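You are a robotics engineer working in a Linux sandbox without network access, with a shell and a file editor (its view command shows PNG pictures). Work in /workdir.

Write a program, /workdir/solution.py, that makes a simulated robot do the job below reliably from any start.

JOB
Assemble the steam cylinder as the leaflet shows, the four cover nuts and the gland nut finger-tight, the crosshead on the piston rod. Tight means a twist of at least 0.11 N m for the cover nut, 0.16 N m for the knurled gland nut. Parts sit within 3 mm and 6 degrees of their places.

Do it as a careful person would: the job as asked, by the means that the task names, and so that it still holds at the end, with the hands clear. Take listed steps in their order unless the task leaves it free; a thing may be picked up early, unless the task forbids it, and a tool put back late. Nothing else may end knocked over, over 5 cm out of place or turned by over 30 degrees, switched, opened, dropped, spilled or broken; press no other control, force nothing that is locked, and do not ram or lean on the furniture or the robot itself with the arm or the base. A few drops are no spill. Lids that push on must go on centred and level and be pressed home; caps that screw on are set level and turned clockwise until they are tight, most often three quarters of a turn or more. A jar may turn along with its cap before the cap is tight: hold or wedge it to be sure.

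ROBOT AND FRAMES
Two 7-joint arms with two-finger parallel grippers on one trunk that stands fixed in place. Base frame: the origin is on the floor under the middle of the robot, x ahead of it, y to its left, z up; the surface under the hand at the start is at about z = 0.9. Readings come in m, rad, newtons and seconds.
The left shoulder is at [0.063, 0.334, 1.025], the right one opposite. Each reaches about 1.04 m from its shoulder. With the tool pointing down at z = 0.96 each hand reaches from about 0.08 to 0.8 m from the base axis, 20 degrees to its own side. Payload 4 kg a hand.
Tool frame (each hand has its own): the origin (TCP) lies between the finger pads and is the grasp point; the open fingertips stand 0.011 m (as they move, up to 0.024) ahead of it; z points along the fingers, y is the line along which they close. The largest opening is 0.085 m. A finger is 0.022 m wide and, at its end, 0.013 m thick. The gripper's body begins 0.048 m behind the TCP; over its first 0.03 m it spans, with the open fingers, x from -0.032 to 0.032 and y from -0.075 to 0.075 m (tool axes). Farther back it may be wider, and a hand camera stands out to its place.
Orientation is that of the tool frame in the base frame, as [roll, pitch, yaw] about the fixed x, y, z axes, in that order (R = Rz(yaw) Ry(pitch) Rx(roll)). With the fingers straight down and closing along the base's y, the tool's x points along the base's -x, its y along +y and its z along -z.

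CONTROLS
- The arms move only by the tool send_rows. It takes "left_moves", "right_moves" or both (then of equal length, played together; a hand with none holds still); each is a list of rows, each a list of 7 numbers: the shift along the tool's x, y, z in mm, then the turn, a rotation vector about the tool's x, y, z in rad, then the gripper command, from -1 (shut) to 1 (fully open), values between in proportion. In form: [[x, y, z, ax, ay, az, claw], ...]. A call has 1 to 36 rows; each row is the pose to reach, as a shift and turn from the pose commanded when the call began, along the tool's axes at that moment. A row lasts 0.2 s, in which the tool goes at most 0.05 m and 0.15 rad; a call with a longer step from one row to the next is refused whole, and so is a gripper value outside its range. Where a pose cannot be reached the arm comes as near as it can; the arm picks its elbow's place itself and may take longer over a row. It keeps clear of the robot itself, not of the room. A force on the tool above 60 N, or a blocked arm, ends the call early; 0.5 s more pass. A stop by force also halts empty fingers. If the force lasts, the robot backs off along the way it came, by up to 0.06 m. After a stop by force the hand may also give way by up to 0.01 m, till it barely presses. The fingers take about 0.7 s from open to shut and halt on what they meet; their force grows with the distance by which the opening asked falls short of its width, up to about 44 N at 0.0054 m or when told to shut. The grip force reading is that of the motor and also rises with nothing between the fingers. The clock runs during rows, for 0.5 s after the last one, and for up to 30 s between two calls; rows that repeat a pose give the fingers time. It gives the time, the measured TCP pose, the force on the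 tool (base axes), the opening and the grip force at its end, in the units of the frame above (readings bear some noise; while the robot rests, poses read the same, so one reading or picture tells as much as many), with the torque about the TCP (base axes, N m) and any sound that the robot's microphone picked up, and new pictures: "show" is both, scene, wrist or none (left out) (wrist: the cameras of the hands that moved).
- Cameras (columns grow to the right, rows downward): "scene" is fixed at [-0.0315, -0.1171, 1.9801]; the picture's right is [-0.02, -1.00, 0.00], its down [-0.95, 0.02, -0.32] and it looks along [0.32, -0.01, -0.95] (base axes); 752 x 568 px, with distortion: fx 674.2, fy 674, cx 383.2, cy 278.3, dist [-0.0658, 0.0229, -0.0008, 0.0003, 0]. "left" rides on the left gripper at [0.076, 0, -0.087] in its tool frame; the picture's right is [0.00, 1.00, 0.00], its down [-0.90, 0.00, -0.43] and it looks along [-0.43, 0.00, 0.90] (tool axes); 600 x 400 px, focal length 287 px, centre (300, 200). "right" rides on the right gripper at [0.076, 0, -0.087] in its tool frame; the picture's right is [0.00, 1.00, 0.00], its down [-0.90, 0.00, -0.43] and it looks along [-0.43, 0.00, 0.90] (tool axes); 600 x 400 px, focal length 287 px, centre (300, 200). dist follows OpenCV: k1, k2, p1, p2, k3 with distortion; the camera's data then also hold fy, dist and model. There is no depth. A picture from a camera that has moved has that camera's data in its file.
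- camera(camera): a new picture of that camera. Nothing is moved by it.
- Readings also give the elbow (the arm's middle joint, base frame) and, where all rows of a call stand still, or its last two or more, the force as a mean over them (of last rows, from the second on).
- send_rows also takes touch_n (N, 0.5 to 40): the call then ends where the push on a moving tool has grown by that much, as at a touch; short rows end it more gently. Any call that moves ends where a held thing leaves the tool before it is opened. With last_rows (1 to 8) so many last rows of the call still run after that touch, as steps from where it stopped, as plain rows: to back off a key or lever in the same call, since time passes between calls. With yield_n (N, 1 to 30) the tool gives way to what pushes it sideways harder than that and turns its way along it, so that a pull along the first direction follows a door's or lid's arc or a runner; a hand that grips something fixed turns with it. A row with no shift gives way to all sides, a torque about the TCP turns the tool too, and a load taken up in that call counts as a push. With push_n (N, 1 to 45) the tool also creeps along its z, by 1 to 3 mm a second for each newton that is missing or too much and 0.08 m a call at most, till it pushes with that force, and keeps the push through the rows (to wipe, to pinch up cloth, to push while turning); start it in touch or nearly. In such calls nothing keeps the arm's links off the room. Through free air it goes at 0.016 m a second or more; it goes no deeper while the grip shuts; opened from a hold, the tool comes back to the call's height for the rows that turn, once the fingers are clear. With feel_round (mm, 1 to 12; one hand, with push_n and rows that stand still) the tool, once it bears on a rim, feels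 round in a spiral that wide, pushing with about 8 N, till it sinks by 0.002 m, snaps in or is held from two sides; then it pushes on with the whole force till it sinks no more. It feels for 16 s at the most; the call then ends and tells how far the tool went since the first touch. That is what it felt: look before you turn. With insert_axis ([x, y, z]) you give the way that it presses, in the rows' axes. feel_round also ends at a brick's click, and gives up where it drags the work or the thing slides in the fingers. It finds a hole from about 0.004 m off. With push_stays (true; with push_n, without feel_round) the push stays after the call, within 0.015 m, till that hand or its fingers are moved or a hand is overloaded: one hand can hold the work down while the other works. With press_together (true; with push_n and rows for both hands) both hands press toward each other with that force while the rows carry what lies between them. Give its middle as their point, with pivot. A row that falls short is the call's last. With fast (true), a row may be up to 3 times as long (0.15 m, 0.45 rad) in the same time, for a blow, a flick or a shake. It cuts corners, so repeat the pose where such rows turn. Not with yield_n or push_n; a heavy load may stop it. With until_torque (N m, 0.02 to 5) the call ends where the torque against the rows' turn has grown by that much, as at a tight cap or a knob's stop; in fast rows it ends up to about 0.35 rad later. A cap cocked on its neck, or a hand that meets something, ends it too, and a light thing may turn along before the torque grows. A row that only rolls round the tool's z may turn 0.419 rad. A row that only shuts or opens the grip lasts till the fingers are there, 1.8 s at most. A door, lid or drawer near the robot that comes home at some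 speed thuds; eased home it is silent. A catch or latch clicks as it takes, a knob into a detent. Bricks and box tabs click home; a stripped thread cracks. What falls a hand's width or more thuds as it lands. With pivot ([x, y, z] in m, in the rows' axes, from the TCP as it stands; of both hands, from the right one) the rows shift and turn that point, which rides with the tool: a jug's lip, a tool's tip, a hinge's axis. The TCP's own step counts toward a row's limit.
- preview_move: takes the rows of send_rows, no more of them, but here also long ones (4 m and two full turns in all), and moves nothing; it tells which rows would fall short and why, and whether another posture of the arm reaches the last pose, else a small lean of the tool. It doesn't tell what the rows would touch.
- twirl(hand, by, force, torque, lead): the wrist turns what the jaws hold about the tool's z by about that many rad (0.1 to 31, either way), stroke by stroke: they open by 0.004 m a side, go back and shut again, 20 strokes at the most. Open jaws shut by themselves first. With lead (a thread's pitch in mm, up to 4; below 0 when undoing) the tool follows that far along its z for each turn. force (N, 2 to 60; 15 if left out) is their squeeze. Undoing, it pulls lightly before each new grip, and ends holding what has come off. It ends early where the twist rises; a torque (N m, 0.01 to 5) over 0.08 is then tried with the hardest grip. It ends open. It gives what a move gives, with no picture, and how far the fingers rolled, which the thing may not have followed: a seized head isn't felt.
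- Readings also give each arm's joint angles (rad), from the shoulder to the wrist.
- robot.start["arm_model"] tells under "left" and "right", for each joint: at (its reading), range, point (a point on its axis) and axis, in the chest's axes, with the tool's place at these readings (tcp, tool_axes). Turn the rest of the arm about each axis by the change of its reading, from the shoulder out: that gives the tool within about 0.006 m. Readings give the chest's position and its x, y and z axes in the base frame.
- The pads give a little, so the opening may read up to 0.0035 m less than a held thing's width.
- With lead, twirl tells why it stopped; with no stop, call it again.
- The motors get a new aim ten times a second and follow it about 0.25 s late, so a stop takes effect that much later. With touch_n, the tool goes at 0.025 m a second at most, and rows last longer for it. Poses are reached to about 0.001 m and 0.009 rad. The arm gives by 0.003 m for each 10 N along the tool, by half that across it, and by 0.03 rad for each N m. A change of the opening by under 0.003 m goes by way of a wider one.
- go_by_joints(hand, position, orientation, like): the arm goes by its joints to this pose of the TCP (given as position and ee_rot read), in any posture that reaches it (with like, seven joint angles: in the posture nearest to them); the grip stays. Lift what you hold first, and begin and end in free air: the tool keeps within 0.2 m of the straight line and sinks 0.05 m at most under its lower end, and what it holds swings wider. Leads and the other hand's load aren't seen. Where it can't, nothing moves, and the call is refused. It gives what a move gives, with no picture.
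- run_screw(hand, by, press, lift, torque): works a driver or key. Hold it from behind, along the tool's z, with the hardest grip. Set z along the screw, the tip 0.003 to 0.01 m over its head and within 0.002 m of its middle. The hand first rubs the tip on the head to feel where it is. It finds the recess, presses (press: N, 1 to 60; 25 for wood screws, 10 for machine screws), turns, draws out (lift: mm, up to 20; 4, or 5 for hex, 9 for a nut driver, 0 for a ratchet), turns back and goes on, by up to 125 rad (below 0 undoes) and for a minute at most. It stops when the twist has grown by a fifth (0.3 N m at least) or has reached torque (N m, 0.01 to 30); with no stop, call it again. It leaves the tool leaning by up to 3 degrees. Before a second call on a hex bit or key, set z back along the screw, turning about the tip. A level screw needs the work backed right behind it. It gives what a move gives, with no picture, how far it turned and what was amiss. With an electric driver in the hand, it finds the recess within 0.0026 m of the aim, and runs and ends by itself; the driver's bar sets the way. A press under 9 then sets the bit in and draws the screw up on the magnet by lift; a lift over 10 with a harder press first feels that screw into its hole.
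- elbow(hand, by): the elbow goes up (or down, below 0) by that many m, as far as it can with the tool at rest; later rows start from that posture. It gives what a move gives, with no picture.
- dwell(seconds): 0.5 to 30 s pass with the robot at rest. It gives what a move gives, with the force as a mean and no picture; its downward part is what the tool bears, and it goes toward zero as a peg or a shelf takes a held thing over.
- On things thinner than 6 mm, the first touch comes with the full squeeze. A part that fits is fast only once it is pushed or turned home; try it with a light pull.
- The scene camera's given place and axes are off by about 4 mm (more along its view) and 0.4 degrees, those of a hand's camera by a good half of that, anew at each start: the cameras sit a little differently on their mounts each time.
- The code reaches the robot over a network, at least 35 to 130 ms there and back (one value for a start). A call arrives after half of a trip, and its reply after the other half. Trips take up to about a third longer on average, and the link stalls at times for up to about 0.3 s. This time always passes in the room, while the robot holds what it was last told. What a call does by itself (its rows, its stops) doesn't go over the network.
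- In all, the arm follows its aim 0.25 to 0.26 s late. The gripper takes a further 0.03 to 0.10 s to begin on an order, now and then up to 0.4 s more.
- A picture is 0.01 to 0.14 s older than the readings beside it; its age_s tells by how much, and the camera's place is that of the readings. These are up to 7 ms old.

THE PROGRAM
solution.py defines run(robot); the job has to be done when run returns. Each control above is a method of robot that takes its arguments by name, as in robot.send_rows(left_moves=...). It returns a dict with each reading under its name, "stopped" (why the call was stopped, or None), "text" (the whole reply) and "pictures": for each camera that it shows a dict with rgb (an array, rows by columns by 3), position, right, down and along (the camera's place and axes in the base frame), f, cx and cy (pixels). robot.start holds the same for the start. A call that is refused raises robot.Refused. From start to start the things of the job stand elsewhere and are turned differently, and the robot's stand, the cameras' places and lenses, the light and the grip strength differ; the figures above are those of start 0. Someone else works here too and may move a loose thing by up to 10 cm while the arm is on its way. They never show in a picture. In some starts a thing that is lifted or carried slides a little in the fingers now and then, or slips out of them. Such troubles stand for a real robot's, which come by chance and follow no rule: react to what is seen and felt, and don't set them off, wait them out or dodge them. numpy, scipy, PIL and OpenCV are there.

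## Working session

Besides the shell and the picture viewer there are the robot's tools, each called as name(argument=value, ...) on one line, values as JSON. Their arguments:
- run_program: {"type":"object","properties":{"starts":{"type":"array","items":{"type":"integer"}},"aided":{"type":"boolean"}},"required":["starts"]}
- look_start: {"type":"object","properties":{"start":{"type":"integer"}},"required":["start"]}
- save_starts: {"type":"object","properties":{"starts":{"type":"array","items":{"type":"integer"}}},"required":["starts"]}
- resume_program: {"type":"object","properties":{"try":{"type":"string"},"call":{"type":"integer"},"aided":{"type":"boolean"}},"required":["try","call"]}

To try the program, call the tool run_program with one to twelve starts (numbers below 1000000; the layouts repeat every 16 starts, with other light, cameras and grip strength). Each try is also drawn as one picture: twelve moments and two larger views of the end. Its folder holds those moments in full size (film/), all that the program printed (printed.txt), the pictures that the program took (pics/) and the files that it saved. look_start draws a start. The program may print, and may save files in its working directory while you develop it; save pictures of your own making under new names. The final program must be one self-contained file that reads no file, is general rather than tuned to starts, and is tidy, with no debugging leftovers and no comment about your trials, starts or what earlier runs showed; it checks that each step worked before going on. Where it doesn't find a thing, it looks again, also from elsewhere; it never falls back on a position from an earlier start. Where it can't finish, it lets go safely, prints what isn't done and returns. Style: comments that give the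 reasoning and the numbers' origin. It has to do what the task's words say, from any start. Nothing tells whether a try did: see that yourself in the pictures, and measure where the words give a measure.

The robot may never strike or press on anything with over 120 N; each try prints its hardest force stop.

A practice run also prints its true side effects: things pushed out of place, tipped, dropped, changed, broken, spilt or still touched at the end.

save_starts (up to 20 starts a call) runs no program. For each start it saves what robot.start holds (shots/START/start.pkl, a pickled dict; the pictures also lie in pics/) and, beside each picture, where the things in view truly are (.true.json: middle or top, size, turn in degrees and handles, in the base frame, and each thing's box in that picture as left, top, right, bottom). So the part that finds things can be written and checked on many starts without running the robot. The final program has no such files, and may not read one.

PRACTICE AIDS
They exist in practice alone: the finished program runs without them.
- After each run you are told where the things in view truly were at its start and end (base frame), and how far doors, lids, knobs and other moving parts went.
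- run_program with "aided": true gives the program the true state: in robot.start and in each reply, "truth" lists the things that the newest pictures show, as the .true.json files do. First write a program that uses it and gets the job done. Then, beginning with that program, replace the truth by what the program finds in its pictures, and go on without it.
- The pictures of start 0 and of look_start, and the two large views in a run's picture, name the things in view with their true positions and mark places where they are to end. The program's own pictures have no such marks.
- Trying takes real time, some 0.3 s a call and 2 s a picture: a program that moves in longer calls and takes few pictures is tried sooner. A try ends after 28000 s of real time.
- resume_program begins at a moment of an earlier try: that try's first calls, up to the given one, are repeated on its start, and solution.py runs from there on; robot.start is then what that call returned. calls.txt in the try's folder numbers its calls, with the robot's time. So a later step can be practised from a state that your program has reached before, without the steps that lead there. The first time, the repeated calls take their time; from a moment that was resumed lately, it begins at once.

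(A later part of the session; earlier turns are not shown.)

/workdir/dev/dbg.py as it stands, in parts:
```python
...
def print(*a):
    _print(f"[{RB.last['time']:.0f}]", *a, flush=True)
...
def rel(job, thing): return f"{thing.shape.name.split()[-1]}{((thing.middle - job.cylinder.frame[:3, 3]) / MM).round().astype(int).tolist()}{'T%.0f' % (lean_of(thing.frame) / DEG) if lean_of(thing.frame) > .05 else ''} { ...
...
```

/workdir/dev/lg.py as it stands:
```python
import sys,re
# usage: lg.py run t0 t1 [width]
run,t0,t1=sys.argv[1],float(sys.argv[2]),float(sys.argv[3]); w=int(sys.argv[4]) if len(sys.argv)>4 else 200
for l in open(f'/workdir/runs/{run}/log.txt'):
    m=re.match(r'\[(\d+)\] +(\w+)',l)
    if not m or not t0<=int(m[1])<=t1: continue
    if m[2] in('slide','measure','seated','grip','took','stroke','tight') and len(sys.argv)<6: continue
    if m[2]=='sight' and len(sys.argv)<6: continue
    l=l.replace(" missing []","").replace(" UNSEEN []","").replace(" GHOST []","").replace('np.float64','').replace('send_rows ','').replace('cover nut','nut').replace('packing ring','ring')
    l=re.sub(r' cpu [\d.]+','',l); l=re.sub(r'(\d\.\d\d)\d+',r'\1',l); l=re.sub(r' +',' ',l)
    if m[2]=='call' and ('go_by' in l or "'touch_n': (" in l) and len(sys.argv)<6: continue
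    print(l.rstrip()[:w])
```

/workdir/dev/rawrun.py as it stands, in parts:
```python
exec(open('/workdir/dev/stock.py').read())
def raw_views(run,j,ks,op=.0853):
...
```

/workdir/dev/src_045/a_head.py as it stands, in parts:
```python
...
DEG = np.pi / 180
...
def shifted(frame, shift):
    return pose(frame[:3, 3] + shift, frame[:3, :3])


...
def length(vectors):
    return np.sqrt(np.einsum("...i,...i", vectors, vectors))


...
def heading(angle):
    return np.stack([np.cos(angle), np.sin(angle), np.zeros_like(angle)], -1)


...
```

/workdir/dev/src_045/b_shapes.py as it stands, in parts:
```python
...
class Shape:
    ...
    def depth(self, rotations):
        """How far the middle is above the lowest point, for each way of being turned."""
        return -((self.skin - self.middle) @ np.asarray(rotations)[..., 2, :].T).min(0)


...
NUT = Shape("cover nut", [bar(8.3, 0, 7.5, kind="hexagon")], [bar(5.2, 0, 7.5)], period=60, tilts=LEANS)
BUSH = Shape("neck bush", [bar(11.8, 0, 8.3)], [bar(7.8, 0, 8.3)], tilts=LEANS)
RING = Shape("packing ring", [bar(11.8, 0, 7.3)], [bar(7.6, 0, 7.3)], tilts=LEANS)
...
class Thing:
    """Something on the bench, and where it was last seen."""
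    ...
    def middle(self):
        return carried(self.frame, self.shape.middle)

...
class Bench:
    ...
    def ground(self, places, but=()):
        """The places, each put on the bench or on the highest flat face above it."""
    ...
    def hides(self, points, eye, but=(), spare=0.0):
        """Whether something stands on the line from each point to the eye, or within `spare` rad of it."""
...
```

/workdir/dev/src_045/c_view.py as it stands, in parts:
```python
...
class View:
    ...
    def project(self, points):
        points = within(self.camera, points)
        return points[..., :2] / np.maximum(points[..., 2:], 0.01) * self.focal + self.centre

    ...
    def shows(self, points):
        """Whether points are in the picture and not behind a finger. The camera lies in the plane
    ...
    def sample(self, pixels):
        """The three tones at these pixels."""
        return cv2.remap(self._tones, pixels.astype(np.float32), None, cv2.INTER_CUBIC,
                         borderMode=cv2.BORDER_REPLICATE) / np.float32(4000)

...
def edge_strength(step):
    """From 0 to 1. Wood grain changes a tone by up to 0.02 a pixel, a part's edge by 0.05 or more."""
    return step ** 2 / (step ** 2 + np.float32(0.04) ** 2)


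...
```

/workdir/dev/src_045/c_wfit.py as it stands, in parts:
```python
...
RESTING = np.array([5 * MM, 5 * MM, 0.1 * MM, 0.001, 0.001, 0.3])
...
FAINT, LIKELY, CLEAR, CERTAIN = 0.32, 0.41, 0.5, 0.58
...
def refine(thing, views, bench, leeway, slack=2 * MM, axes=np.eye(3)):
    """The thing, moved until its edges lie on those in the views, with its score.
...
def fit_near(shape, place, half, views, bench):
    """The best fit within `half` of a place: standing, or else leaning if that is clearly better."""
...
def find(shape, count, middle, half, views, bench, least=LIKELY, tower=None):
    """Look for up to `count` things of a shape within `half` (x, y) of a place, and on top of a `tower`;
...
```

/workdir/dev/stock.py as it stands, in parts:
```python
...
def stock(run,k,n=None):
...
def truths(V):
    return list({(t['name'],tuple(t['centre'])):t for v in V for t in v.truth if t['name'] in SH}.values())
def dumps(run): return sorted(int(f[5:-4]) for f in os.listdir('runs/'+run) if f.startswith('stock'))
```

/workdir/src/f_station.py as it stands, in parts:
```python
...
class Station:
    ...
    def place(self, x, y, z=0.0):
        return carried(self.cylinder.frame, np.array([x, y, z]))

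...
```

run_program(starts=[322,338,317,333,312,313,314,315], aided=true)

```text
start 322: the program ran to its end; ended at 2041 s after 1035 calls; force stops 0; side effects: none; picture: runs/046_start322/film.png
truly, at the start (base frame, m): piston with rod middle [0.489, 0.339, 0.972], turned -61.0 degrees; copper gasket middle [0.261, 0.41, 0.915], turned -90.0 degrees; back cover middle [0.472, 0.594, 0.922], turned -6.0 degrees; neck bush middle [0.305, -0.206, 0.904], turned -103.0 degrees; packing ring middle [0.209, 0.218, 0.904], turned 24.0 degrees; packing ring middle [0.321, -0.151, 0.904], turned 133.0 degrees; crosshead middle [0.338, 0.048, 0.926], turned -1.0 degrees; cover nut middle [0.207, 0.138, 0.904], turned 96.0 degrees; cover nut middle [0.264, -0.083, 0.912], turned 154.0 degrees; cover nut middle [0.369, 0.149, 0.909], turned -84.0 degrees; cover nut middle [0.204, -0.274, 0.904], turned 114.0 degrees; knurled gland nut middle [0.251, -0.181, 0.908], turned -94.0 degrees; cylinder leaflet middle [0.456, -0.132, 1.033], turned -91.0 degrees; rubber stamp middle [0.636, -0.07, 0.939], turned -90.0 degrees; ink pad middle [0.636, 0.06, 0.908], turned -90.0 degrees; second fitting bench drawer middle [0.368, -0.073, 0.777], slid to 0.0 (shut 0.0, open 0.445)
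truly, at the end (base frame, m): copper gasket middle [0.356, 0.23, 1.001], turned -180.0 degrees; back cover middle [0.356, 0.23, 1.02], turned -90.0 degrees; crosshead middle [0.356, 0.23, 1.078], turned 91.0 degrees; cover nut middle [0.321, 0.195, 1.017], turned -118.0 degrees; cover nut middle [0.391, 0.195, 1.017], turned -155.0 degrees; cover nut middle [0.321, 0.265, 1.017], turned 85.0 degrees; knurled gland nut middle [0.356, 0.23, 1.041], turned 58.0 degrees; vice jaw middle [0.161, 0.67, 0.97], slid to 0.0 (shut 0.0, open 0.08); chip brush middle [0.336, -0.51, 0.908], turned 5.0 degrees; safety goggles middle [0.286, -0.77, 0.937], turned -80.0 degrees; bench grinder wheels middle [0.536, -0.77, 1.025], turned to 0.0 degrees (shut 0.0, open 180.0)
truly, parts that move: second fitting bench drawer slides from 0 (shut) to 445 (open) mm: 0 at the start, 0 to 0 on the way, 0 at the end; vice jaw slides from 0 (shut) to 80 (open) mm: 0 at the start, 0 to 0 on the way, 0 at the end; bench grinder wheels turns from 0 (shut) to 180 (open) degrees: 0 at the start, 0 to 0 on the way, 0 at the end; vice screw bar turns from 0 (shut) to 200 (open) degrees: 0 at the start, 0 to 0 on the way, 0 at the end
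[84] done: finding the things
[154] done: gasket
[206] done: piston
[206] done: room round the cylinder
[257] done: back cover
[272] trying again: the left arm was stopped on its way: stopped in row 12 (left hand): the held thing left the tool; the commanded pose is now the measured one
[451] done: cover nut 1
[625] done: cover nut 2
[852] done: cover nut 3
[867] trying again: the cover nut is not where it was
[898] trying again: the cover nut is not where it was
[1087] trying again: the fingers shut to 0 mm on the cover nut
[1109] looking over the whole bench for a cover nut
[1566] trying again: the cover nut has slipped out of the fingers
[1743] done: cover nut 4
[1775] done: neck bush
[1803] done: packing ring 1
[1834] done: packing ring 2
[1960] done: gland nut
[2033] done: crosshead

start 338: the program ran to its end; ended at 1508 s after 871 calls; force stops 0; side effects: none; picture: runs/046_start338/film.png
truly, at the start (base frame, m): piston with rod middle [0.489, 0.339, 0.972], turned -61.0 degrees; copper gasket middle [0.261, 0.41, 0.915], turned -90.0 degrees; back cover middle [0.472, 0.594, 0.922], turned -6.0 degrees; neck bush middle [0.305, -0.206, 0.904], turned -103.0 degrees; packing ring middle [0.209, 0.219, 0.904], turned 24.0 degrees; packing ring middle [0.321, -0.151, 0.904], turned 133.0 degrees; crosshead middle [0.338, 0.048, 0.926], turned -1.0 degrees; cover nut middle [0.207, 0.138, 0.904], turned 96.0 degrees; cover nut middle [0.264, -0.083, 0.912], turned 154.0 degrees; cover nut middle [0.369, 0.149, 0.909], turned -84.0 degrees; knurled gland nut middle [0.251, -0.18, 0.908], turned -94.0 degrees; cylinder leaflet middle [0.456, -0.131, 1.033], turned -91.0 degrees; rubber stamp middle [0.636, -0.07, 0.939], turned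 -90.0 degrees; ink pad middle [0.636, 0.06, 0.908], turned -90.0 degrees; second fitting bench drawer middle [0.368, -0.073, 0.777], slid to 0.0 (shut 0.0, open 0.445); pipe wrench middle [0.803, -0.07, 1.241], turned -161.0 degrees
truly, at the end (base frame, m): copper gasket middle [0.356, 0.23, 1.001], turned -90.0 degrees; back cover middle [0.356, 0.231, 1.02], turned -90.0 degrees; crosshead middle [0.356, 0.23, 1.078], turned 90.0 degrees; cover nut middle [0.321, 0.195, 1.017], turned 119.0 degrees; cover nut middle [0.321, 0.265, 1.017], turned 145.0 degrees; cover nut middle [0.391, 0.265, 1.017], turned 117.0 degrees; cover nut middle [0.391, 0.195, 1.017], turned -94.0 degrees; knurled gland nut middle [0.356, 0.231, 1.041], turned 55.0 degrees; vice jaw middle [0.161, 0.67, 0.97], slid to 0.0 (shut 0.0, open 0.08); vice screw bar middle [0.086, 0.67, 0.946], turned to 0.0 degrees (shut 0.0, open 200.0); chip brush middle [0.336, -0.51, 0.908], turned 5.0 degrees; safety goggles middle [0.286, -0.77, 0.937], turned -80.0 degrees; bench grinder wheels middle [0.536, -0.77, 1.025], turned to 0.0 degrees (shut 0.0, open 180.0)
truly, parts that move: second fitting bench drawer slides from 0 (shut) to 445 (open) mm: 0 at the start, 0 to 0 on the way, 0 at the end; bench grinder wheels turns from 0 (shut) to 180 (open) degrees: 0 at the start, 0 to 0 on the way, 0 at the end; vice jaw slides from 0 (shut) to 80 (open) mm: 0 at the start, 0 to 0 on the way, 0 at the end; left fitting bench drawer slides from 0 (shut) to 445 (open) mm: 0 at the start, 0 to 0 on the way, 0 at the end; vice screw bar turns from 0 (shut) to 200 (open) degrees: 0 at the start, 0 to 0 on the way, 0 at the end
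[93] done: finding the things
[150] trying again: the left arm was stopped on its way: stopped in row 7 (left hand): the held thing left the tool; the commanded pose is now the measured one
[209] done: gasket
[249] done: piston
[270] trying again: the fingers shut to 0 mm on the cover nut
[340] done: room round the cylinder
[354] trying again: the back cover has slipped out of the fingers
[393] trying again: the left arm was stopped on its way: stopped in row 14 (left hand): the held thing left the tool; the commanded pose is now the measured one
[463] done: back cover
[646] done: cover nut 1
[822] done: cover nut 2
[984] done: cover nut 3
[1195] done: cover nut 4
[1229] done: neck bush
[1265] done: packing ring 1
[1297] done: packing ring 2
[1433] done: gland nut
[1502] done: crosshead

start 317: the program ran to its end; ended at 1632 s after 921 calls; force stops 0; side effects: none; picture: runs/046_start317/film.png
truly, at the start (base frame, m): piston with rod middle [0.544, 0.007, 0.972], turned 99.0 degrees; copper gasket middle [0.311, 0.21, 0.915], turned -90.0 degrees; back cover middle [0.52, 0.341, 0.922], turned -129.0 degrees; neck bush middle [0.525, 0.103, 0.904], turned 15.0 degrees; packing ring middle [0.294, 0.079, 0.904], turned 85.0 degrees; packing ring middle [0.267, -0.033, 0.904], turned -32.0 degrees; crosshead middle [0.312, -0.447, 0.927], turned 14.0 degrees; cover nut middle [0.468, -0.051, 0.909], turned -70.0 degrees; cover nut middle [0.441, 0.097, 0.914], turned -92.0 degrees; cover nut middle [0.309, -0.236, 0.912], turned 14.0 degrees; cover nut middle [0.313, -0.323, 0.912], turned 91.0 degrees; knurled gland nut middle [0.318, -0.377, 0.908], turned 6.0 degrees; cylinder leaflet middle [0.502, -0.33, 1.033], turned -90.0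 degrees; job card middle [0.686, 0.03, 0.9], turned -84.0 degrees; left fitting bench drawer middle [0.418, 0.281, 0.777], slid to 0.0 (shut 0.0, open 0.445)
truly, at the end (base frame, m): copper gasket middle [0.406, 0.029, 1.001], turned -90.0 degrees; back cover middle [0.405, 0.03, 1.02], turned -180.0 degrees; crosshead middle [0.406, 0.03, 1.078], turned 90.0 degrees; cover nut middle [0.441, 0.065, 1.017], turned 59.0 degrees; cover nut middle [0.371, -0.005, 1.017], turned -120.0 degrees; cover nut middle [0.371, 0.065, 1.017], turned 145.0 degrees; cover nut middle [0.441, -0.005, 1.017], turned 87.0 degrees; knurled gland nut middle [0.405, 0.03, 1.041], turned -34.0 degrees; vice jaw middle [0.211, 0.47, 0.97], slid to 0.0 (shut 0.0, open 0.08); vice screw bar middle [0.136, 0.47, 0.946], turned to 0.0 degrees (shut 0.0, open 200.0); chip brush middle [0.386, -0.71, 0.908], turned 5.0 degrees; cylinder leaflet middle [0.502, -0.33, 1.033], turned -90.0 degrees
truly, parts that move: left fitting bench drawer slides from 0 (shut) to 445 (open) mm: 0 at the start, 0 to 0 on the way, 0 at the end; vice jaw slides from 0 (shut) to 80 (open) mm: 0 at the start, 0 to 0 on the way, 0 at the end; vice screw bar turns from 0 (shut) to 200 (open) degrees: 0 at the start, 0 to 0 on the way, 0 at the end; second fitting bench drawer slides from 0 (shut) to 445 (open) mm: 0 at the start, 0 to 0 on the way, 0 at the end
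[87] done: finding the things
[166] done: gasket
[210] done: piston
[395] done: room round the cylinder
[444] done: back cover
[612] done: cover nut 1
[793] done: cover nut 2
[803] trying again: the cover nut is not where it was
[1023] done: cover nut 3
[1248] done: cover nut 4
[1282] done: neck bush
[1320] done: packing ring 1
[1352] done: packing ring 2
[1533] done: gland nut
[1625] done: crosshead

start 333: the program ran to its end; ended at 1682 s after 932 calls; force stops 0; side effects: none; picture: runs/046_start333/film.png
truly, at the start (base frame, m): piston with rod middle [0.544, 0.007, 0.972], turned 99.0 degrees; copper gasket middle [0.311, 0.21, 0.915], turned -90.0 degrees; back cover middle [0.52, 0.341, 0.922], turned -129.0 degrees; neck bush middle [0.525, 0.103, 0.904], turned 15.0 degrees; packing ring middle [0.294, 0.079, 0.904], turned 85.0 degrees; packing ring middle [0.267, -0.033, 0.904], turned -32.0 degrees; crosshead middle [0.312, -0.447, 0.927], turned 14.0 degrees; cover nut middle [0.468, -0.051, 0.909], turned -70.0 degrees; cover nut middle [0.441, 0.097, 0.914], turned -92.0 degrees; cover nut middle [0.309, -0.236, 0.912], turned 14.0 degrees; cover nut middle [0.313, -0.323, 0.912], turned 91.0 degrees; knurled gland nut middle [0.318, -0.378, 0.908], turned 6.0 degrees; cylinder leaflet middle [0.502, -0.33, 1.033], turned -90.0 degrees; job card middle [0.686, 0.03, 0.9], turned -84.0 degrees; left fitting bench drawer middle [0.418, 0.281, 0.777], slid to 0.0 (shut 0.0, open 0.445)
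truly, at the end (base frame, m): copper gasket middle [0.406, 0.03, 1.001], turned -90.0 degrees; back cover middle [0.406, 0.031, 1.02], turned 180.0 degrees; crosshead middle [0.406, 0.031, 1.078], turned 90.0 degrees; cover nut middle [0.441, 0.065, 1.017], turned 59.0 degrees; cover nut middle [0.371, -0.005, 1.017], turned 61.0 degrees; cover nut middle [0.371, 0.065, 1.017], turned -154.0 degrees; cover nut middle [0.441, -0.005, 1.017], turned 148.0 degrees; knurled gland nut middle [0.406, 0.031, 1.041], turned -16.0 degrees; vice jaw middle [0.211, 0.47, 0.97], slid to 0.0 (shut 0.0, open 0.08); vice screw bar middle [0.136, 0.47, 0.946], turned to 0.0 degrees (shut 0.0, open 200.0); chip brush middle [0.386, -0.71, 0.908], turned 5.0 degrees; cylinder leaflet middle [0.502, -0.33, 1.033], turned -90.0 degrees
truly, parts that move: left fitting bench drawer slides from 0 (shut) to 445 (open) mm: 0 at the start, 0 to 0 on the way, 0 at the end; vice jaw slides from 0 (shut) to 80 (open) mm: 0 at the start, 0 to 0 on the way, 0 at the end; vice screw bar turns from 0 (shut) to 200 (open) degrees: 0 at the start, 0 to 0 on the way, 0 at the end; second fitting bench drawer slides from 0 (shut) to 445 (open) mm: 0 at the start, 0 to 0 on the way, 0 at the end
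[82] done: finding the things
[170] done: gasket
[210] done: piston
[444] done: room round the cylinder
[489] done: back cover
[657] done: cover nut 1
[831] done: cover nut 2
[1003] done: cover nut 3
[1134] trying again: the cover nut sticks 4 mm above its place
[1301] done: cover nut 4
[1337] done: neck bush
[1377] done: packing ring 1
[1411] done: packing ring 2
[1587] done: gland nut
[1674] done: crosshead

start 312: the program ran to its end; ended at 1490 s after 840 calls; force stops 0; side effects: none; picture: runs/046_start312/film.png
truly, at the start (base frame, m): piston with rod middle [0.489, 0.08, 0.972], turned 110.0 degrees; copper gasket middle [0.261, 0.26, 0.915], turned -90.0 degrees; back cover middle [0.425, 0.355, 0.922], turned -155.0 degrees; neck bush middle [0.388, 0.186, 0.904], turned 100.0 degrees; packing ring middle [0.249, -0.311, 0.904], turned -151.0 degrees; packing ring middle [0.325, -0.398, 0.904], turned 87.0 degrees; crosshead middle [0.242, -0.226, 0.935], turned -137.0 degrees; cover nut middle [0.194, 0.056, 0.904], turned 19.0 degrees; cover nut middle [0.187, 0.146, 0.904], turned -158.0 degrees; cover nut middle [0.237, 0.05, 0.904], turned -168.0 degrees; cover nut middle [0.275, -0.382, 0.904], turned -178.0 degrees; knurled gland nut middle [0.216, -0.412, 0.908], turned -80.0 degrees; cylinder leaflet middle [0.452, -0.28, 1.033], turned -90.0 degrees; ink pad middle [0.636, -0.09, 0.908], turned -90.0 degrees; rubber stamp middle [0.636, -0.22, 0.939], turned -90.0 degrees; second fitting bench drawer middle [0.367, -0.223, 0.777], slid to 0.0 (shut 0.0, open 0.445)
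truly, at the end (base frame, m): copper gasket middle [0.356, 0.08, 1.001], turned -89.0 degrees; back cover middle [0.356, 0.081, 1.02], turned 180.0 degrees; crosshead middle [0.355, 0.08, 1.078], turned -89.0 degrees; cover nut middle [0.321, 0.045, 1.017], turned -120.0 degrees; cover nut middle [0.321, 0.115, 1.017], turned -34.0 degrees; cover nut middle [0.391, 0.115, 1.017], turned 58.0 degrees; cover nut middle [0.391, 0.045, 1.017], turned -34.0 degrees; knurled gland nut middle [0.356, 0.081, 1.041], turned 67.0 degrees; vice jaw middle [0.161, 0.52, 0.97], slid to 0.0 (shut 0.0, open 0.08); chip brush middle [0.336, -0.66, 0.908], turned 5.0 degrees; cylinder leaflet middle [0.452, -0.28, 1.033], turned -90.0 degrees
truly, parts that move: second fitting bench drawer slides from 0 (shut) to 445 (open) mm: 0 at the start, 0 to 0 on the way, 0 at the end; vice jaw slides from 0 (shut) to 80 (open) mm: 0 at the start, 0 to 0 on the way, 0 at the end; vice screw bar turns from 0 (shut) to 200 (open) degrees: 0 at the start, 0 to 0 on the way, 0 at the end
[81] done: finding the things
[175] done: gasket
[216] done: piston
[240] done: room round the cylinder
[279] done: back cover
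[455] done: cover nut 1
[628] done: cover nut 2
[799] done: cover nut 3
[813] trying again: the cover nut is not where it was
[1061] done: cover nut 4
[1093] done: neck bush
[1184] done: packing ring 1
[1271] done: packing ring 2
[1444] done: gland nut
[1480] done: crosshead

start 313: the program ran to its end; ended at 1413 s after 785 calls; force stops 0; side effects: none; picture: runs/046_start313/film.png
truly, at the start (base frame, m): piston with rod middle [0.502, 0.422, 0.972], turned -122.0 degrees; copper gasket middle [0.356, 0.407, 0.915], turned -89.0 degrees; back cover middle [0.585, 0.571, 0.922], turned 110.0 degrees; neck bush middle [0.345, 0.206, 0.904], turned -48.0 degrees; packing ring middle [0.412, 0.074, 0.912], turned 50.0 degrees; packing ring middle [0.58, 0.18, 0.904], turned 5.0 degrees; crosshead middle [0.338, 0.146, 0.927], turned 162.0 degrees; cover nut middle [0.447, 0.302, 0.914], turned -157.0 degrees; cover nut middle [0.421, -0.004, 0.908], turned 42.0 degrees; cover nut middle [0.475, 0.117, 0.904], turned 64.0 degrees; cover nut middle [0.422, -0.079, 0.904], turned 174.0 degrees; knurled gland nut middle [0.338, -0.188, 0.908], turned -73.0 degrees; cylinder leaflet middle [0.552, -0.13, 1.033], turned -90.0 degrees; vice jaw middle [0.261, 0.67, 0.97], slid to 0.0 (shut 0.0, open 0.08); vice screw bar middle [0.186, 0.67, 0.946], turned to 0.0 degrees (shut 0.0, open 200.0); ink pad middle [0.736, 0.06, 0.908], turned -90.0 degrees
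truly, at the end (base frame, m): copper gasket middle [0.456, 0.231, 1.001], turned 180.0 degrees; back cover middle [0.455, 0.231, 1.02], turned 90.0 degrees; crosshead middle [0.456, 0.231, 1.078], turned -90.0 degrees; cover nut middle [0.491, 0.265, 1.017], turned 0.0 degrees; cover nut middle [0.421, 0.265, 1.017], turned -155.0 degrees; cover nut middle [0.421, 0.195, 1.017], turned 60.0 degrees; cover nut middle [0.491, 0.195, 1.017], turned -33.0 degrees; knurled gland nut middle [0.455, 0.231, 1.041], turned 125.0 degrees; vice jaw middle [0.261, 0.67, 0.97], slid to 0.0 (shut 0.0, open 0.08); vice screw bar middle [0.186, 0.67, 0.946], turned to 0.0 degrees (shut 0.0, open 200.0); safety goggles middle [0.386, -0.77, 0.937], turned -80.0 degrees; chip brush middle [0.436, -0.51, 0.908], turned 5.0 degrees
truly, parts that move: vice jaw slides from 0 (shut) to 80 (open) mm: 0 at the start, 0 to 0 on the way, 0 at the end; vice screw bar turns from 0 (shut) to 200 (open) degrees: 0 at the start, 0 to 0 on the way, 0 at the end; second fitting bench drawer slides from 0 (shut) to 445 (open) mm: 0 at the start, 0 to 0 on the way, 0 at the end; left fitting bench drawer slides from 0 (shut) to 445 (open) mm: 0 at the start, 0 to 0 on the way, 0 at the end
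[93] done: finding the things
[166] done: gasket
[207] done: piston
[218] trying again: the cover nut is not where it was
[334] done: room round the cylinder
[381] done: back cover
[545] done: cover nut 1
[711] done: cover nut 2
[930] done: cover nut 3
[1147] done: cover nut 4
[1176] done: neck bush
[1212] done: packing ring 1
[1242] done: packing ring 2
[1364] done: gland nut
[1404] done: crosshead

start 314: the program ran to its end; ended at 1457 s after 827 calls; force stops 0; side effects: none; picture: runs/046_start314/film.png
truly, at the start (base frame, m): piston with rod middle [0.595, 0.356, 0.972], turned 112.0 degrees; copper gasket middle [0.361, 0.41, 0.915], turned -90.0 degrees; back cover middle [0.544, 0.537, 0.922], turned 16.0 degrees; neck bush middle [0.602, 0.247, 0.904], turned -168.0 degrees; packing ring middle [0.411, -0.166, 0.904], turned 70.0 degrees; packing ring middle [0.381, -0.248, 0.904], turned -72.0 degrees; crosshead middle [0.384, -0.094, 0.935], turned -90.0 degrees; cover nut middle [0.555, 0.229, 0.904], turned 61.0 degrees; cover nut middle [0.388, 0.109, 0.909], turned -68.0 degrees; cover nut middle [0.309, -0.285, 0.904], turned -85.0 degrees; cover nut middle [0.461, 0.119, 0.904], turned 7.0 degrees; knurled gland nut middle [0.317, -0.184, 0.908], turned -89.0 degrees; cylinder leaflet middle [0.552, -0.13, 1.033], turned -90.0 degrees; second fitting bench drawer middle [0.468, -0.073, 0.777], slid to 0.0 (shut 0.0, open 0.445)
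truly, at the end (base frame, m): copper gasket middle [0.457, 0.23, 1.001], turned -180.0 degrees; back cover middle [0.456, 0.231, 1.02], turned 0.0 degrees; crosshead middle [0.456, 0.231, 1.078], turned -90.0 degrees; cover nut middle [0.421, 0.265, 1.017], turned -33.0 degrees; cover nut middle [0.421, 0.195, 1.017], turned 1.0 degrees; cover nut middle [0.491, 0.195, 1.017], turned 27.0 degrees; cover nut middle [0.491, 0.265, 1.017], turned 178.0 degrees; knurled gland nut middle [0.456, 0.231, 1.041], turned 110.0 degrees; vice jaw middle [0.261, 0.67, 0.97], slid to 0.0 (shut 0.0, open 0.08); vice screw bar middle [0.186, 0.67, 0.946], turned to 0.0 degrees (shut 0.0, open 200.0); safety goggles middle [0.386, -0.77, 0.937], turned -80.0 degrees; chip brush middle [0.436, -0.51, 0.908], turned 5.0 degrees
truly, parts that move: second fitting bench drawer slides from 0 (shut) to 445 (open) mm: 0 at the start, 0 to 0 on the way, 0 at the end; vice jaw slides from 0 (shut) to 80 (open) mm: 0 at the start, 0 to 0 on the way, 0 at the end; left fitting bench drawer slides from 0 (shut) to 445 (open) mm: 0 at the start, 0 to 0 on the way, 0 at the end; vice screw bar turns from 0 (shut) to 200 (open) degrees: 0 at the start, 0 to 0 on the way, 0 at the end; bench lamp switch slides from 0 (shut) to 2 (open) mm: -0 at the start, -0 to -0 on the way, -0 at the end; third fitting bench drawer slides from 0 (shut) to 445 (open) mm: 0 at the start, 0 to 0 on the way, 0 at the end
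[77] done: finding the things
[157] done: gasket
[209] done: piston
[232] trying again: the left arm was stopped on its way: stopped in row 1 (left hand): the held thing left the tool; the commanded pose is now the measured one
[320] done: room round the cylinder
[371] done: back cover
[535] done: cover nut 1
[704] done: cover nut 2
[871] done: cover nut 3
[1077] done: cover nut 4
[1113] done: neck bush
[1142] done: packing ring 1
[1196] done: packing ring 2
[1210] trying again: the gland nut has slipped out of the fingers
[1400] done: gland nut
[1447] done: crosshead

start 315: the program ran to its end; ended at 1693 s after 910 calls; force stops 0; side effects: none; picture: runs/046_start315/film.png
truly, at the start (base frame, m): piston with rod middle [0.537, 0.268, 0.972], turned 158.0 degrees; copper gasket middle [0.257, 0.41, 0.915], turned -88.0 degrees; back cover middle [0.414, 0.459, 0.922], turned -166.0 degrees; neck bush middle [0.388, 0.159, 0.914], turned -105.0 degrees; packing ring middle [0.247, 0.284, 0.904], turned 134.0 degrees; packing ring middle [0.464, 0.291, 0.904], turned -169.0 degrees; crosshead middle [0.251, -0.179, 0.927], turned -82.0 degrees; cover nut middle [0.434, 0.111, 0.904], turned -131.0 degrees; cover nut middle [0.229, -0.13, 0.909], turned -9.0 degrees; cover nut middle [0.445, 0.167, 0.904], turned -101.0 degrees; cover nut middle [0.223, 0.151, 0.904], turned 53.0 degrees; knurled gland nut middle [0.232, -0.299, 0.908], turned -150.0 degrees; cylinder leaflet middle [0.452, -0.13, 1.033], turned -90.0 degrees; rubber stamp middle [0.636, -0.07, 0.939], turned -90.0 degrees; ink pad middle [0.636, 0.06, 0.908], turned -90.0 degrees; pipe wrench middle [0.803, -0.07, 1.241], turned -161.0 degrees
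truly, at the end (base frame, m): copper gasket middle [0.357, 0.229, 1.001], turned -180.0 degrees; back cover middle [0.356, 0.23, 1.02], turned -180.0 degrees; crosshead middle [0.356, 0.23, 1.078], turned -90.0 degrees; cover nut middle [0.321, 0.195, 1.017], turned -120.0 degrees; cover nut middle [0.391, 0.195, 1.017], turned -153.0 degrees; cover nut middle [0.321, 0.265, 1.017], turned 146.0 degrees; cover nut middle [0.391, 0.265, 1.017], turned 0.0 degrees; knurled gland nut middle [0.356, 0.23, 1.041], turned -16.0 degrees; vice jaw middle [0.161, 0.67, 0.97], slid to 0.0 (shut 0.0, open 0.08); vice screw bar middle [0.086, 0.67, 0.946], turned to 0.0 degrees (shut 0.0, open 200.0); chip brush middle [0.336, -0.51, 0.908], turned 5.0 degrees; safety goggles middle [0.286, -0.77, 0.937], turned -80.0 degrees; bench grinder wheels middle [0.536, -0.77, 1.025], turned to 0.0 degrees (shut 0.0, open 180.0)
truly, parts that move: vice jaw slides from 0 (shut) to 80 (open) mm: 0 at the start, 0 to 0 on the way, 0 at the end; bench grinder wheels turns from 0 (shut) to 180 (open) degrees: 0 at the start, 0 to 0 on the way, 0 at the end; second fitting bench drawer slides from 0 (shut) to 445 (open) mm: 0 at the start, 0 to 0 on the way, 0 at the end; vice screw bar turns from 0 (shut) to 200 (open) degrees: 0 at the start, 0 to 0 on the way, 0 at the end; bench lamp switch slides from 0 (shut) to 2 (open) mm: -0 at the start, -0 to -0 on the way, -0 at the end
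[101] done: finding the things
[174] done: gasket
[225] done: piston
[453] done: room round the cylinder
[511] done: back cover
[529] trying again: the left arm was stopped on its way: stopped in row 15 (left hand): the held thing left the tool; the commanded pose is now the measured one
[752] done: cover nut 1
[936] done: cover nut 2
[1124] done: cover nut 3
[1338] done: cover nut 4
[1382] done: neck bush
[1416] done: packing ring 1
[1454] done: packing ring 2
[1636] done: gland nut
[1687] done: crosshead
```

```bash
cd /workdir && python3 dev/lg.py 046_start322 852 1600 165 | grep -v "call \|wipe" | head -70; grep -a "\] sight" runs/046_start322/log.txt | awk -F'[][]' '$2>852 && $2<1100' | cut -c1-130
```

```text
[852] take nut[261, 11, 9]T72 0.43 left cost 13.14 lean 5.82
[879] stock 60 nut[262, 20, 8]T91 0.50 UNSEEN [('nut', [13, -81, 9], 55)] GHOST ['nut[262, 20, 8]T91 0.50']
[879] take nut[262, 20, 8]T91 0.50 left cost 16.06 lean 11.54
[912] stock 66 nut[305, 45, 4]T86 0.46 UNSEEN [('nut', [13, -81, 9], 55)] GHOST ['nut[305, 45, 4]T86 0.46']
[931] drag nut[305, 45, 4]T86 0.46 left z [ 64.4 41.4 -64.3] x [-73.9 12. -66.3] way [-25.2 -16.2 0. ]
[971] stock 70 nut[264, 11, 4]T94 0.48 UNSEEN [('nut', [13, -81, 9], 55)] GHOST ['nut[264, 11, 4]T94 0.48']
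[994] drag nut[264, 11, 4]T94 0.48 left z [ 36.5 -67.4 -64.3] x [-17.5 -72.8 66.3] way [-14.3 26.4 0. ]
[1021] stock 74 nut[250, 24, 5]T89 0.44 UNSEEN [('nut', [13, -81, 9], 55)] GHOST ['nut[250, 24, 5]T89 0.44']
[1042] drag nut[250, 24, 5]T89 0.44 left z [ 38.1 -66.5 -64.3] x [-15.7 -73.2 66.3] way [-14.9 26. 0. ]
[1067] stock 78 nut[250, 25, 7]T90 0.44 UNSEEN [('nut', [13, -81, 9], 55)] GHOST ['nut[250, 25, 7]T90 0.44']
[1067] take nut[250, 25, 7]T90 0.44 left cost 11.73 lean 15.11
[1109] stock 84 missing ['nut'] UNSEEN [('nut', [13, -81, 9], 55)]
[1183] stock 97 nut[13, -81, 8]T61 0.43
[1229] drag nut[13, -81, 8]T61 0.43 left z [ 52.4 32.4 -78.8] x [31.7 78.4 53.3] way [ -9.4 -28.5 0. ]
[1275] stock 101
[1302] drag nut[14, -82, 8]T42 0.50 left z [ 58.5 49.5 -64.3] x [-10.2 -74.1 -66.3] way [ -5.1 -29.6 0. ]
[1343] stock 105
[1366] drag nut[15, -82, 7]T34 0.49 left z [ 47.9 38.6 -78.8] x [21.7 81.8 53.3] way [-15.5 -25.7 0. ]
[1411] stock 109 nut[14, -84, 9]T25 0.51
[1434] drag nut[14, -84, 9]T25 0.51 left z [ 46.6 40.3 -78.8] x [ 26.9 -91.3 -30.8] way [ -4.8 -29.6 0. ]
[1475] stock 113 nut[15, -88, 4] 0.71
[1489] drag nut[15, -88, 4] 0.71 left z [ 46.6 40.2 -78.8] x [ 26.7 -91.3 -30.8] way [ -4.8 -29.6 0. ]
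[1530] stock 117 nut[8, -115, 4] 0.71
[1530] take nut[8, -115, 4] 0.71 left cost 9.49 lean 7.50
[1555] set down nut[122, 100, 4] 1.00
[1555] take nut[122, 100, 4] 1.00 left cost 0.01 lean 0.00
[1585] stock 126 nut[124, 101, 4] 0.65
[1585] take nut[124, 101, 4] 0.65 left cost 0.00 lean 0.00
[862] sight nut[260, 12, 9]T72 0.35 pic 55 moved 1.09 true-est [-224.8   22.9  108.2] tilt 0 dyaw 7 z 1.013
[894] sight nut[262, 20, 8]T91 0.37 pic 61 moved 1.99 true-est [-226.4   14.5  108.7] tilt 0 dyaw 11 z 1.013
[1077] sight nut[250, 25, 7]T90 0.44 pic 79 moved 0.00 true-est [-214.6    9.9  109.9] tilt 0 dyaw 22 z 1.013
[1080] sight nut[250, 25, 7]T90 0.44 pic 80 moved 0.00 true-est [-214.6    9.9  109.9] tilt 0 dyaw 22 z 1.013
```

```bash
cd /workdir && grep -aho "GHOST \[.*" runs/0{30,33,34,35,36,42,43,44,46}_*/log.txt | grep -o "'[a-z]*\[[^']*'" | sort | uniq | tr -d "'" | awk '{printf "%s | ", $0}' | cut -c1-3000; echo; ls runs/0{30,36,44,46}_*/stock*.pkl | wc -l; python3 dev/lg.py 046_start333 1100 1140 150 all | grep "slide\|TROUBLE\|grip\|call" | head -20
```

```text
bush[42, -87, 4] 0.69 | nut[-111, -114, 10]T23 0.50 | nut[250, 24, 5]T89 0.44 | nut[250, 25, 7]T90 0.44 | nut[262, 20, 8]T91 0.50 | nut[264, 11, 4]T94 0.48 | nut[305, 45, 4]T86 0.46 | ring[-103, -197, 11] 0.73 | ring[-103, -197, 11] 0.79 | ring[-103, -197, 11] 0.80 | ring[-103, -197, 11] 0.81 | 

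107
[1106] call 598 left {'push_n': 5, 'feel_round': 4} row 2 it sank and bears again, or is held from two sides F [ 0. -0.5 0.8] at [ 442. -5.1 1047.4]
[1108] call 599 left {'touch_n': 3} row 3 TOUCH F [-0.1 0.1 0.5] at [ 442. -5.1 1047.4]
[1108] slide gate 5.08 gap 4.35 F [-0.1 0.1 0.5]
[1111] call 603 left {'touch_n': 3} row 3 TOUCH F [ 0.4 0.1 -0.2] at [ 439.1 -4.3 1052.5]
[1119] call 604 left {'push_n': 5, 'feel_round': 4} row 2 it sank and bears again, or is held from two sides F [-1.1 -0.4 -0.1] at [ 442.9 -5.2 1047.6
[1120] call 605 left {'touch_n': 3} row 3 TOUCH F [ 0.2 0.5 -0.2] at [ 442.9 -5.2 1047.6]
[1120] slide gate 5.08 gap 4.49 F [ 0.2 0.5 -0.2]
[1124] call 609 left {'touch_n': 3} row 3 TOUCH F [-0.5 -0.3 -0.4] at [ 438.9 -5. 1052.6]
[1132] call 610 left {'push_n': 5, 'feel_round': 4} row 2 it sank and bears again, or is held from two sides F [ 0.2 0.5 -0.1] at [ 442.7 -5.2 1047.6]
[1133] call 611 left {'touch_n': 3} row 3 TOUCH F [-0.5 0.2 0.3] at [ 442.7 -5.2 1047.6]
[1133] slide gate 5.08 gap 4.50 F [-0.5 0.2 0.3]
[1133] TROUBLE the nut sticks 4 mm above its place pic 68 call 611
[1140] call 614 left {'touch_n': (3.73)} row 13 TOUCH F [ 0.1 1. -0.8] at [440.6 160.3 928.5]grep: runs/043_*/log.txt: No such file or directory
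```

```bash
cd /workdir && cat > /tmp/t2.py <<'EOF'
exec(open('/workdir/dev/stock.py').read())
def ch1(t,V,b,k=1.0):
    return np.sort([refine(Thing(t.shape,shifted(t.frame,k*t.shape.reach*heading(a))),V,b,RESTING).score for a in np.arange(6)*np.pi/3])
def ch2(t,V,b):
    # share of the ground round it that shows strong edges
    pts=t.middle*(1,1,0)+(t.middle[2]-t.shape.depth(t.frame[:3,:3]))*Z+np.array([r*heading(np.arange(36)*10*DEG) for r in (1.2*t.shape.reach,1.5*t.shape.reach)]).reshape(-1,3)
    out=[]
    for v in V:
        ok=v.shows(pts)&~b.hides(pts,v.eye)
        if ok.mean()>.5:
            px=v.project(pts[ok]); g=[(v.sample((px+d)[None])-v.sample((px-d)[None]))[0] for d in ((.5,0),(0,.5))]
            out.append(np.mean(edge_strength(np.sqrt((g[0]**2+g[1]**2).sum(-1)))))
    return np.median(out) if out else np.nan
for run in sys.argv[1:]:
    seen=set()
    for k in dumps(run):
        j,V,args=stock(run,k); b=j.bench; T=truths(V)
        b.things[:]=[t for t in b.things if t in j.fitted or t.shape not in (NUT,RING,BUSH)]
        cand=[]
        for t in T:
            if SH[t['name']] in (NUT,RING,BUSH) and t['centre'][2]<.95 and (t['tilt']>10 and t['tilt']<170 or len(V)<5 and length((np.array(t['centre'])-j.cylinder.middle)[:2])<.1):
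                key=tuple(np.round(np.array(t['centre'])/.004))+(len(V),)
                if key in seen: continue
                seen.add(key)
                f=fit_near(SH[t['name']],b.ground(np.array([t['centre']],float)-[0,0,0])[0] if t['tilt']<10 else np.r_[t['centre'][:2],b.ground(np.array([t['centre']],float))[0][2]],.004,V,b)
                if length(f.middle-t['centre'])<.004 and FAINT<f.score<.6: cand.append(('TRUE',f))
        if len(V)>6 or run.endswith('322'):
            cand+=[('ghost',f) for f in find(NUT,2,j.place(.28,0),(.05,.06),V,b,.3)]
            b.things[:]=[t for t in b.things if t not in [c[1] for c in cand]]
        for n,f in cand: print(n,run[-3:],k,len(V),rel(j,f),'%.2f'%f.score,'| %.2f'%np.median(ch1(f,V,b)),'%.2f'%np.median(ch1(f,V,b,1.5)),'| %.2f'%ch2(f,V,b),flush=True)
EOF
(timeout 560 python3 /tmp/t2.py 046_start322 044_start253 046_start315 046_start313 > /tmp/a.txt 2>&1 & timeout 560 python3 /tmp/t2.py 046_start338 046_start317 046_start333 046_start314 044_start257 044_start258 > /tmp/b.txt 2>&1; wait); cat /tmp/a.txt /tmp/b.txt | sort -k1,1 -k8 | awk '{print $1,$2,$3,$4,$5 $6 $7,$8,$9,$10,$11,$12,$13}' | sort -k1,1 -k6,6 | head -70
```

```text
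TRUE 322 40 4 nut[13,-81,10]T57 0.39 | 0.07 0.04 | 0.47
TRUE 253 83 13 nut[50,81,9]T51 0.42 | 0.09 0.07 | 0.54
TRUE 315 36 4 nut[-129,-362,8]T44 0.42 | 0.10 0.08 | nan
TRUE 322 97 13 nut[13,-81,8]T61 0.42 | 0.09 0.03 | 0.48
TRUE 322 109 4 nut[14,-84,8]T26 0.53 | 0.05 0.05 | 0.46
TRUE 317 37 4 nut[36,89,7]T90 0.56 | 0.16 0.12 | 0.64
TRUE 314 33 4 nut[98,-1,4]T0 0.59 | 0.07 0.06 | 0.46
ghost 322 109 4 nut[248,45,9]T88 0.35 | 0.19 0.15 | 0.59
ghost 322 40 4 nut[240,46,9]T41 0.35 | 0.18 0.04 | 0.49
ghost 322 113 4 nut[303,0,9]T48 0.38 | 0.14 0.12 | 0.46
ghost 253 83 13 nut[305,7,9]T65 0.39 | 0.20 0.08 | 0.58
ghost 322 101 4 nut[257,18,8]T52 0.39 | 0.26 0.20 | 0.62
ghost 322 105 4 nut[303,5,9]T48 0.39 | 0.17 0.12 | 0.61
ghost 322 101 4 nut[246,24,6]T53 0.40 | 0.19 0.21 | 0.40
ghost 322 97 13 nut[305,3,10]T66 0.40 | 0.13 0.06 | 0.48
ghost 253 83 13 nut[301,44,9]T65 0.42 | 0.17 0.12 | 0.54
ghost 322 126 4 nut[260,8,10]T66 0.42 | 0.19 0.19 | 0.63
ghost 322 117 4 nut[257,20,8]T53 0.43 | 0.23 0.21 | 0.57
ghost 322 117 4 nut[302,19,9]T46 0.43 | 0.13 0.16 | 0.72
ghost 322 113 4 nut[257,20,8]T54 0.44 | 0.25 0.21 | 0.58
ghost 322 126 4 nut[305,9,8]T60 0.45 | 0.19 0.13 | 0.66
ghost 322 74 4 nut[304,45,6]T96 0.45 | 0.18 0.10 | 0.49
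ghost 322 78 4 nut[250,25,7]T90 0.45 | 0.12 0.17 | 0.47
ghost 322 109 4 nut[258,20,7]T52 0.46 | 0.24 0.22 | 0.56
ghost 322 66 4 nut[304,44,8]T97 0.46 | 0.19 0.13 | 0.53
ghost 322 70 4 nut[264,12,8]T99 0.46 | 0.22 0.14 | 0.63
ghost 322 70 4 nut[310,7,6]T88 0.46 | 0.15 0.05 | 0.47
ghost 322 60 4 nut[275,11,9]T88 0.48 | 0.19 0.17 | 0.70
ghost 322 78 4 nut[261,23,8]T90 0.48 | 0.21 0.17 | 0.59
ghost 322 84 4 nut[305,45,5]T98 0.48 | 0.17 0.09 | 0.49
ghost 322 97 13 nut[261,10,9]T72 0.48 | 0.21 0.19 | 0.65
ghost 322 105 4 nut[257,20,8]T53 0.49 | 0.25 0.22 | 0.56
ghost 322 60 4 nut[262,22,7]T89 0.50 | 0.19 0.16 | 0.60
ghost 322 66 4 nut[262,20,9]T91 0.50 | 0.27 0.14 | 0.59
ghost 322 74 4 nut[263,8,7]T90 0.50 | 0.19 0.18 | 0.57
ghost 322 84 4 nut[263,7,9]T90 0.50 | 0.18 0.13 | 0.59
```

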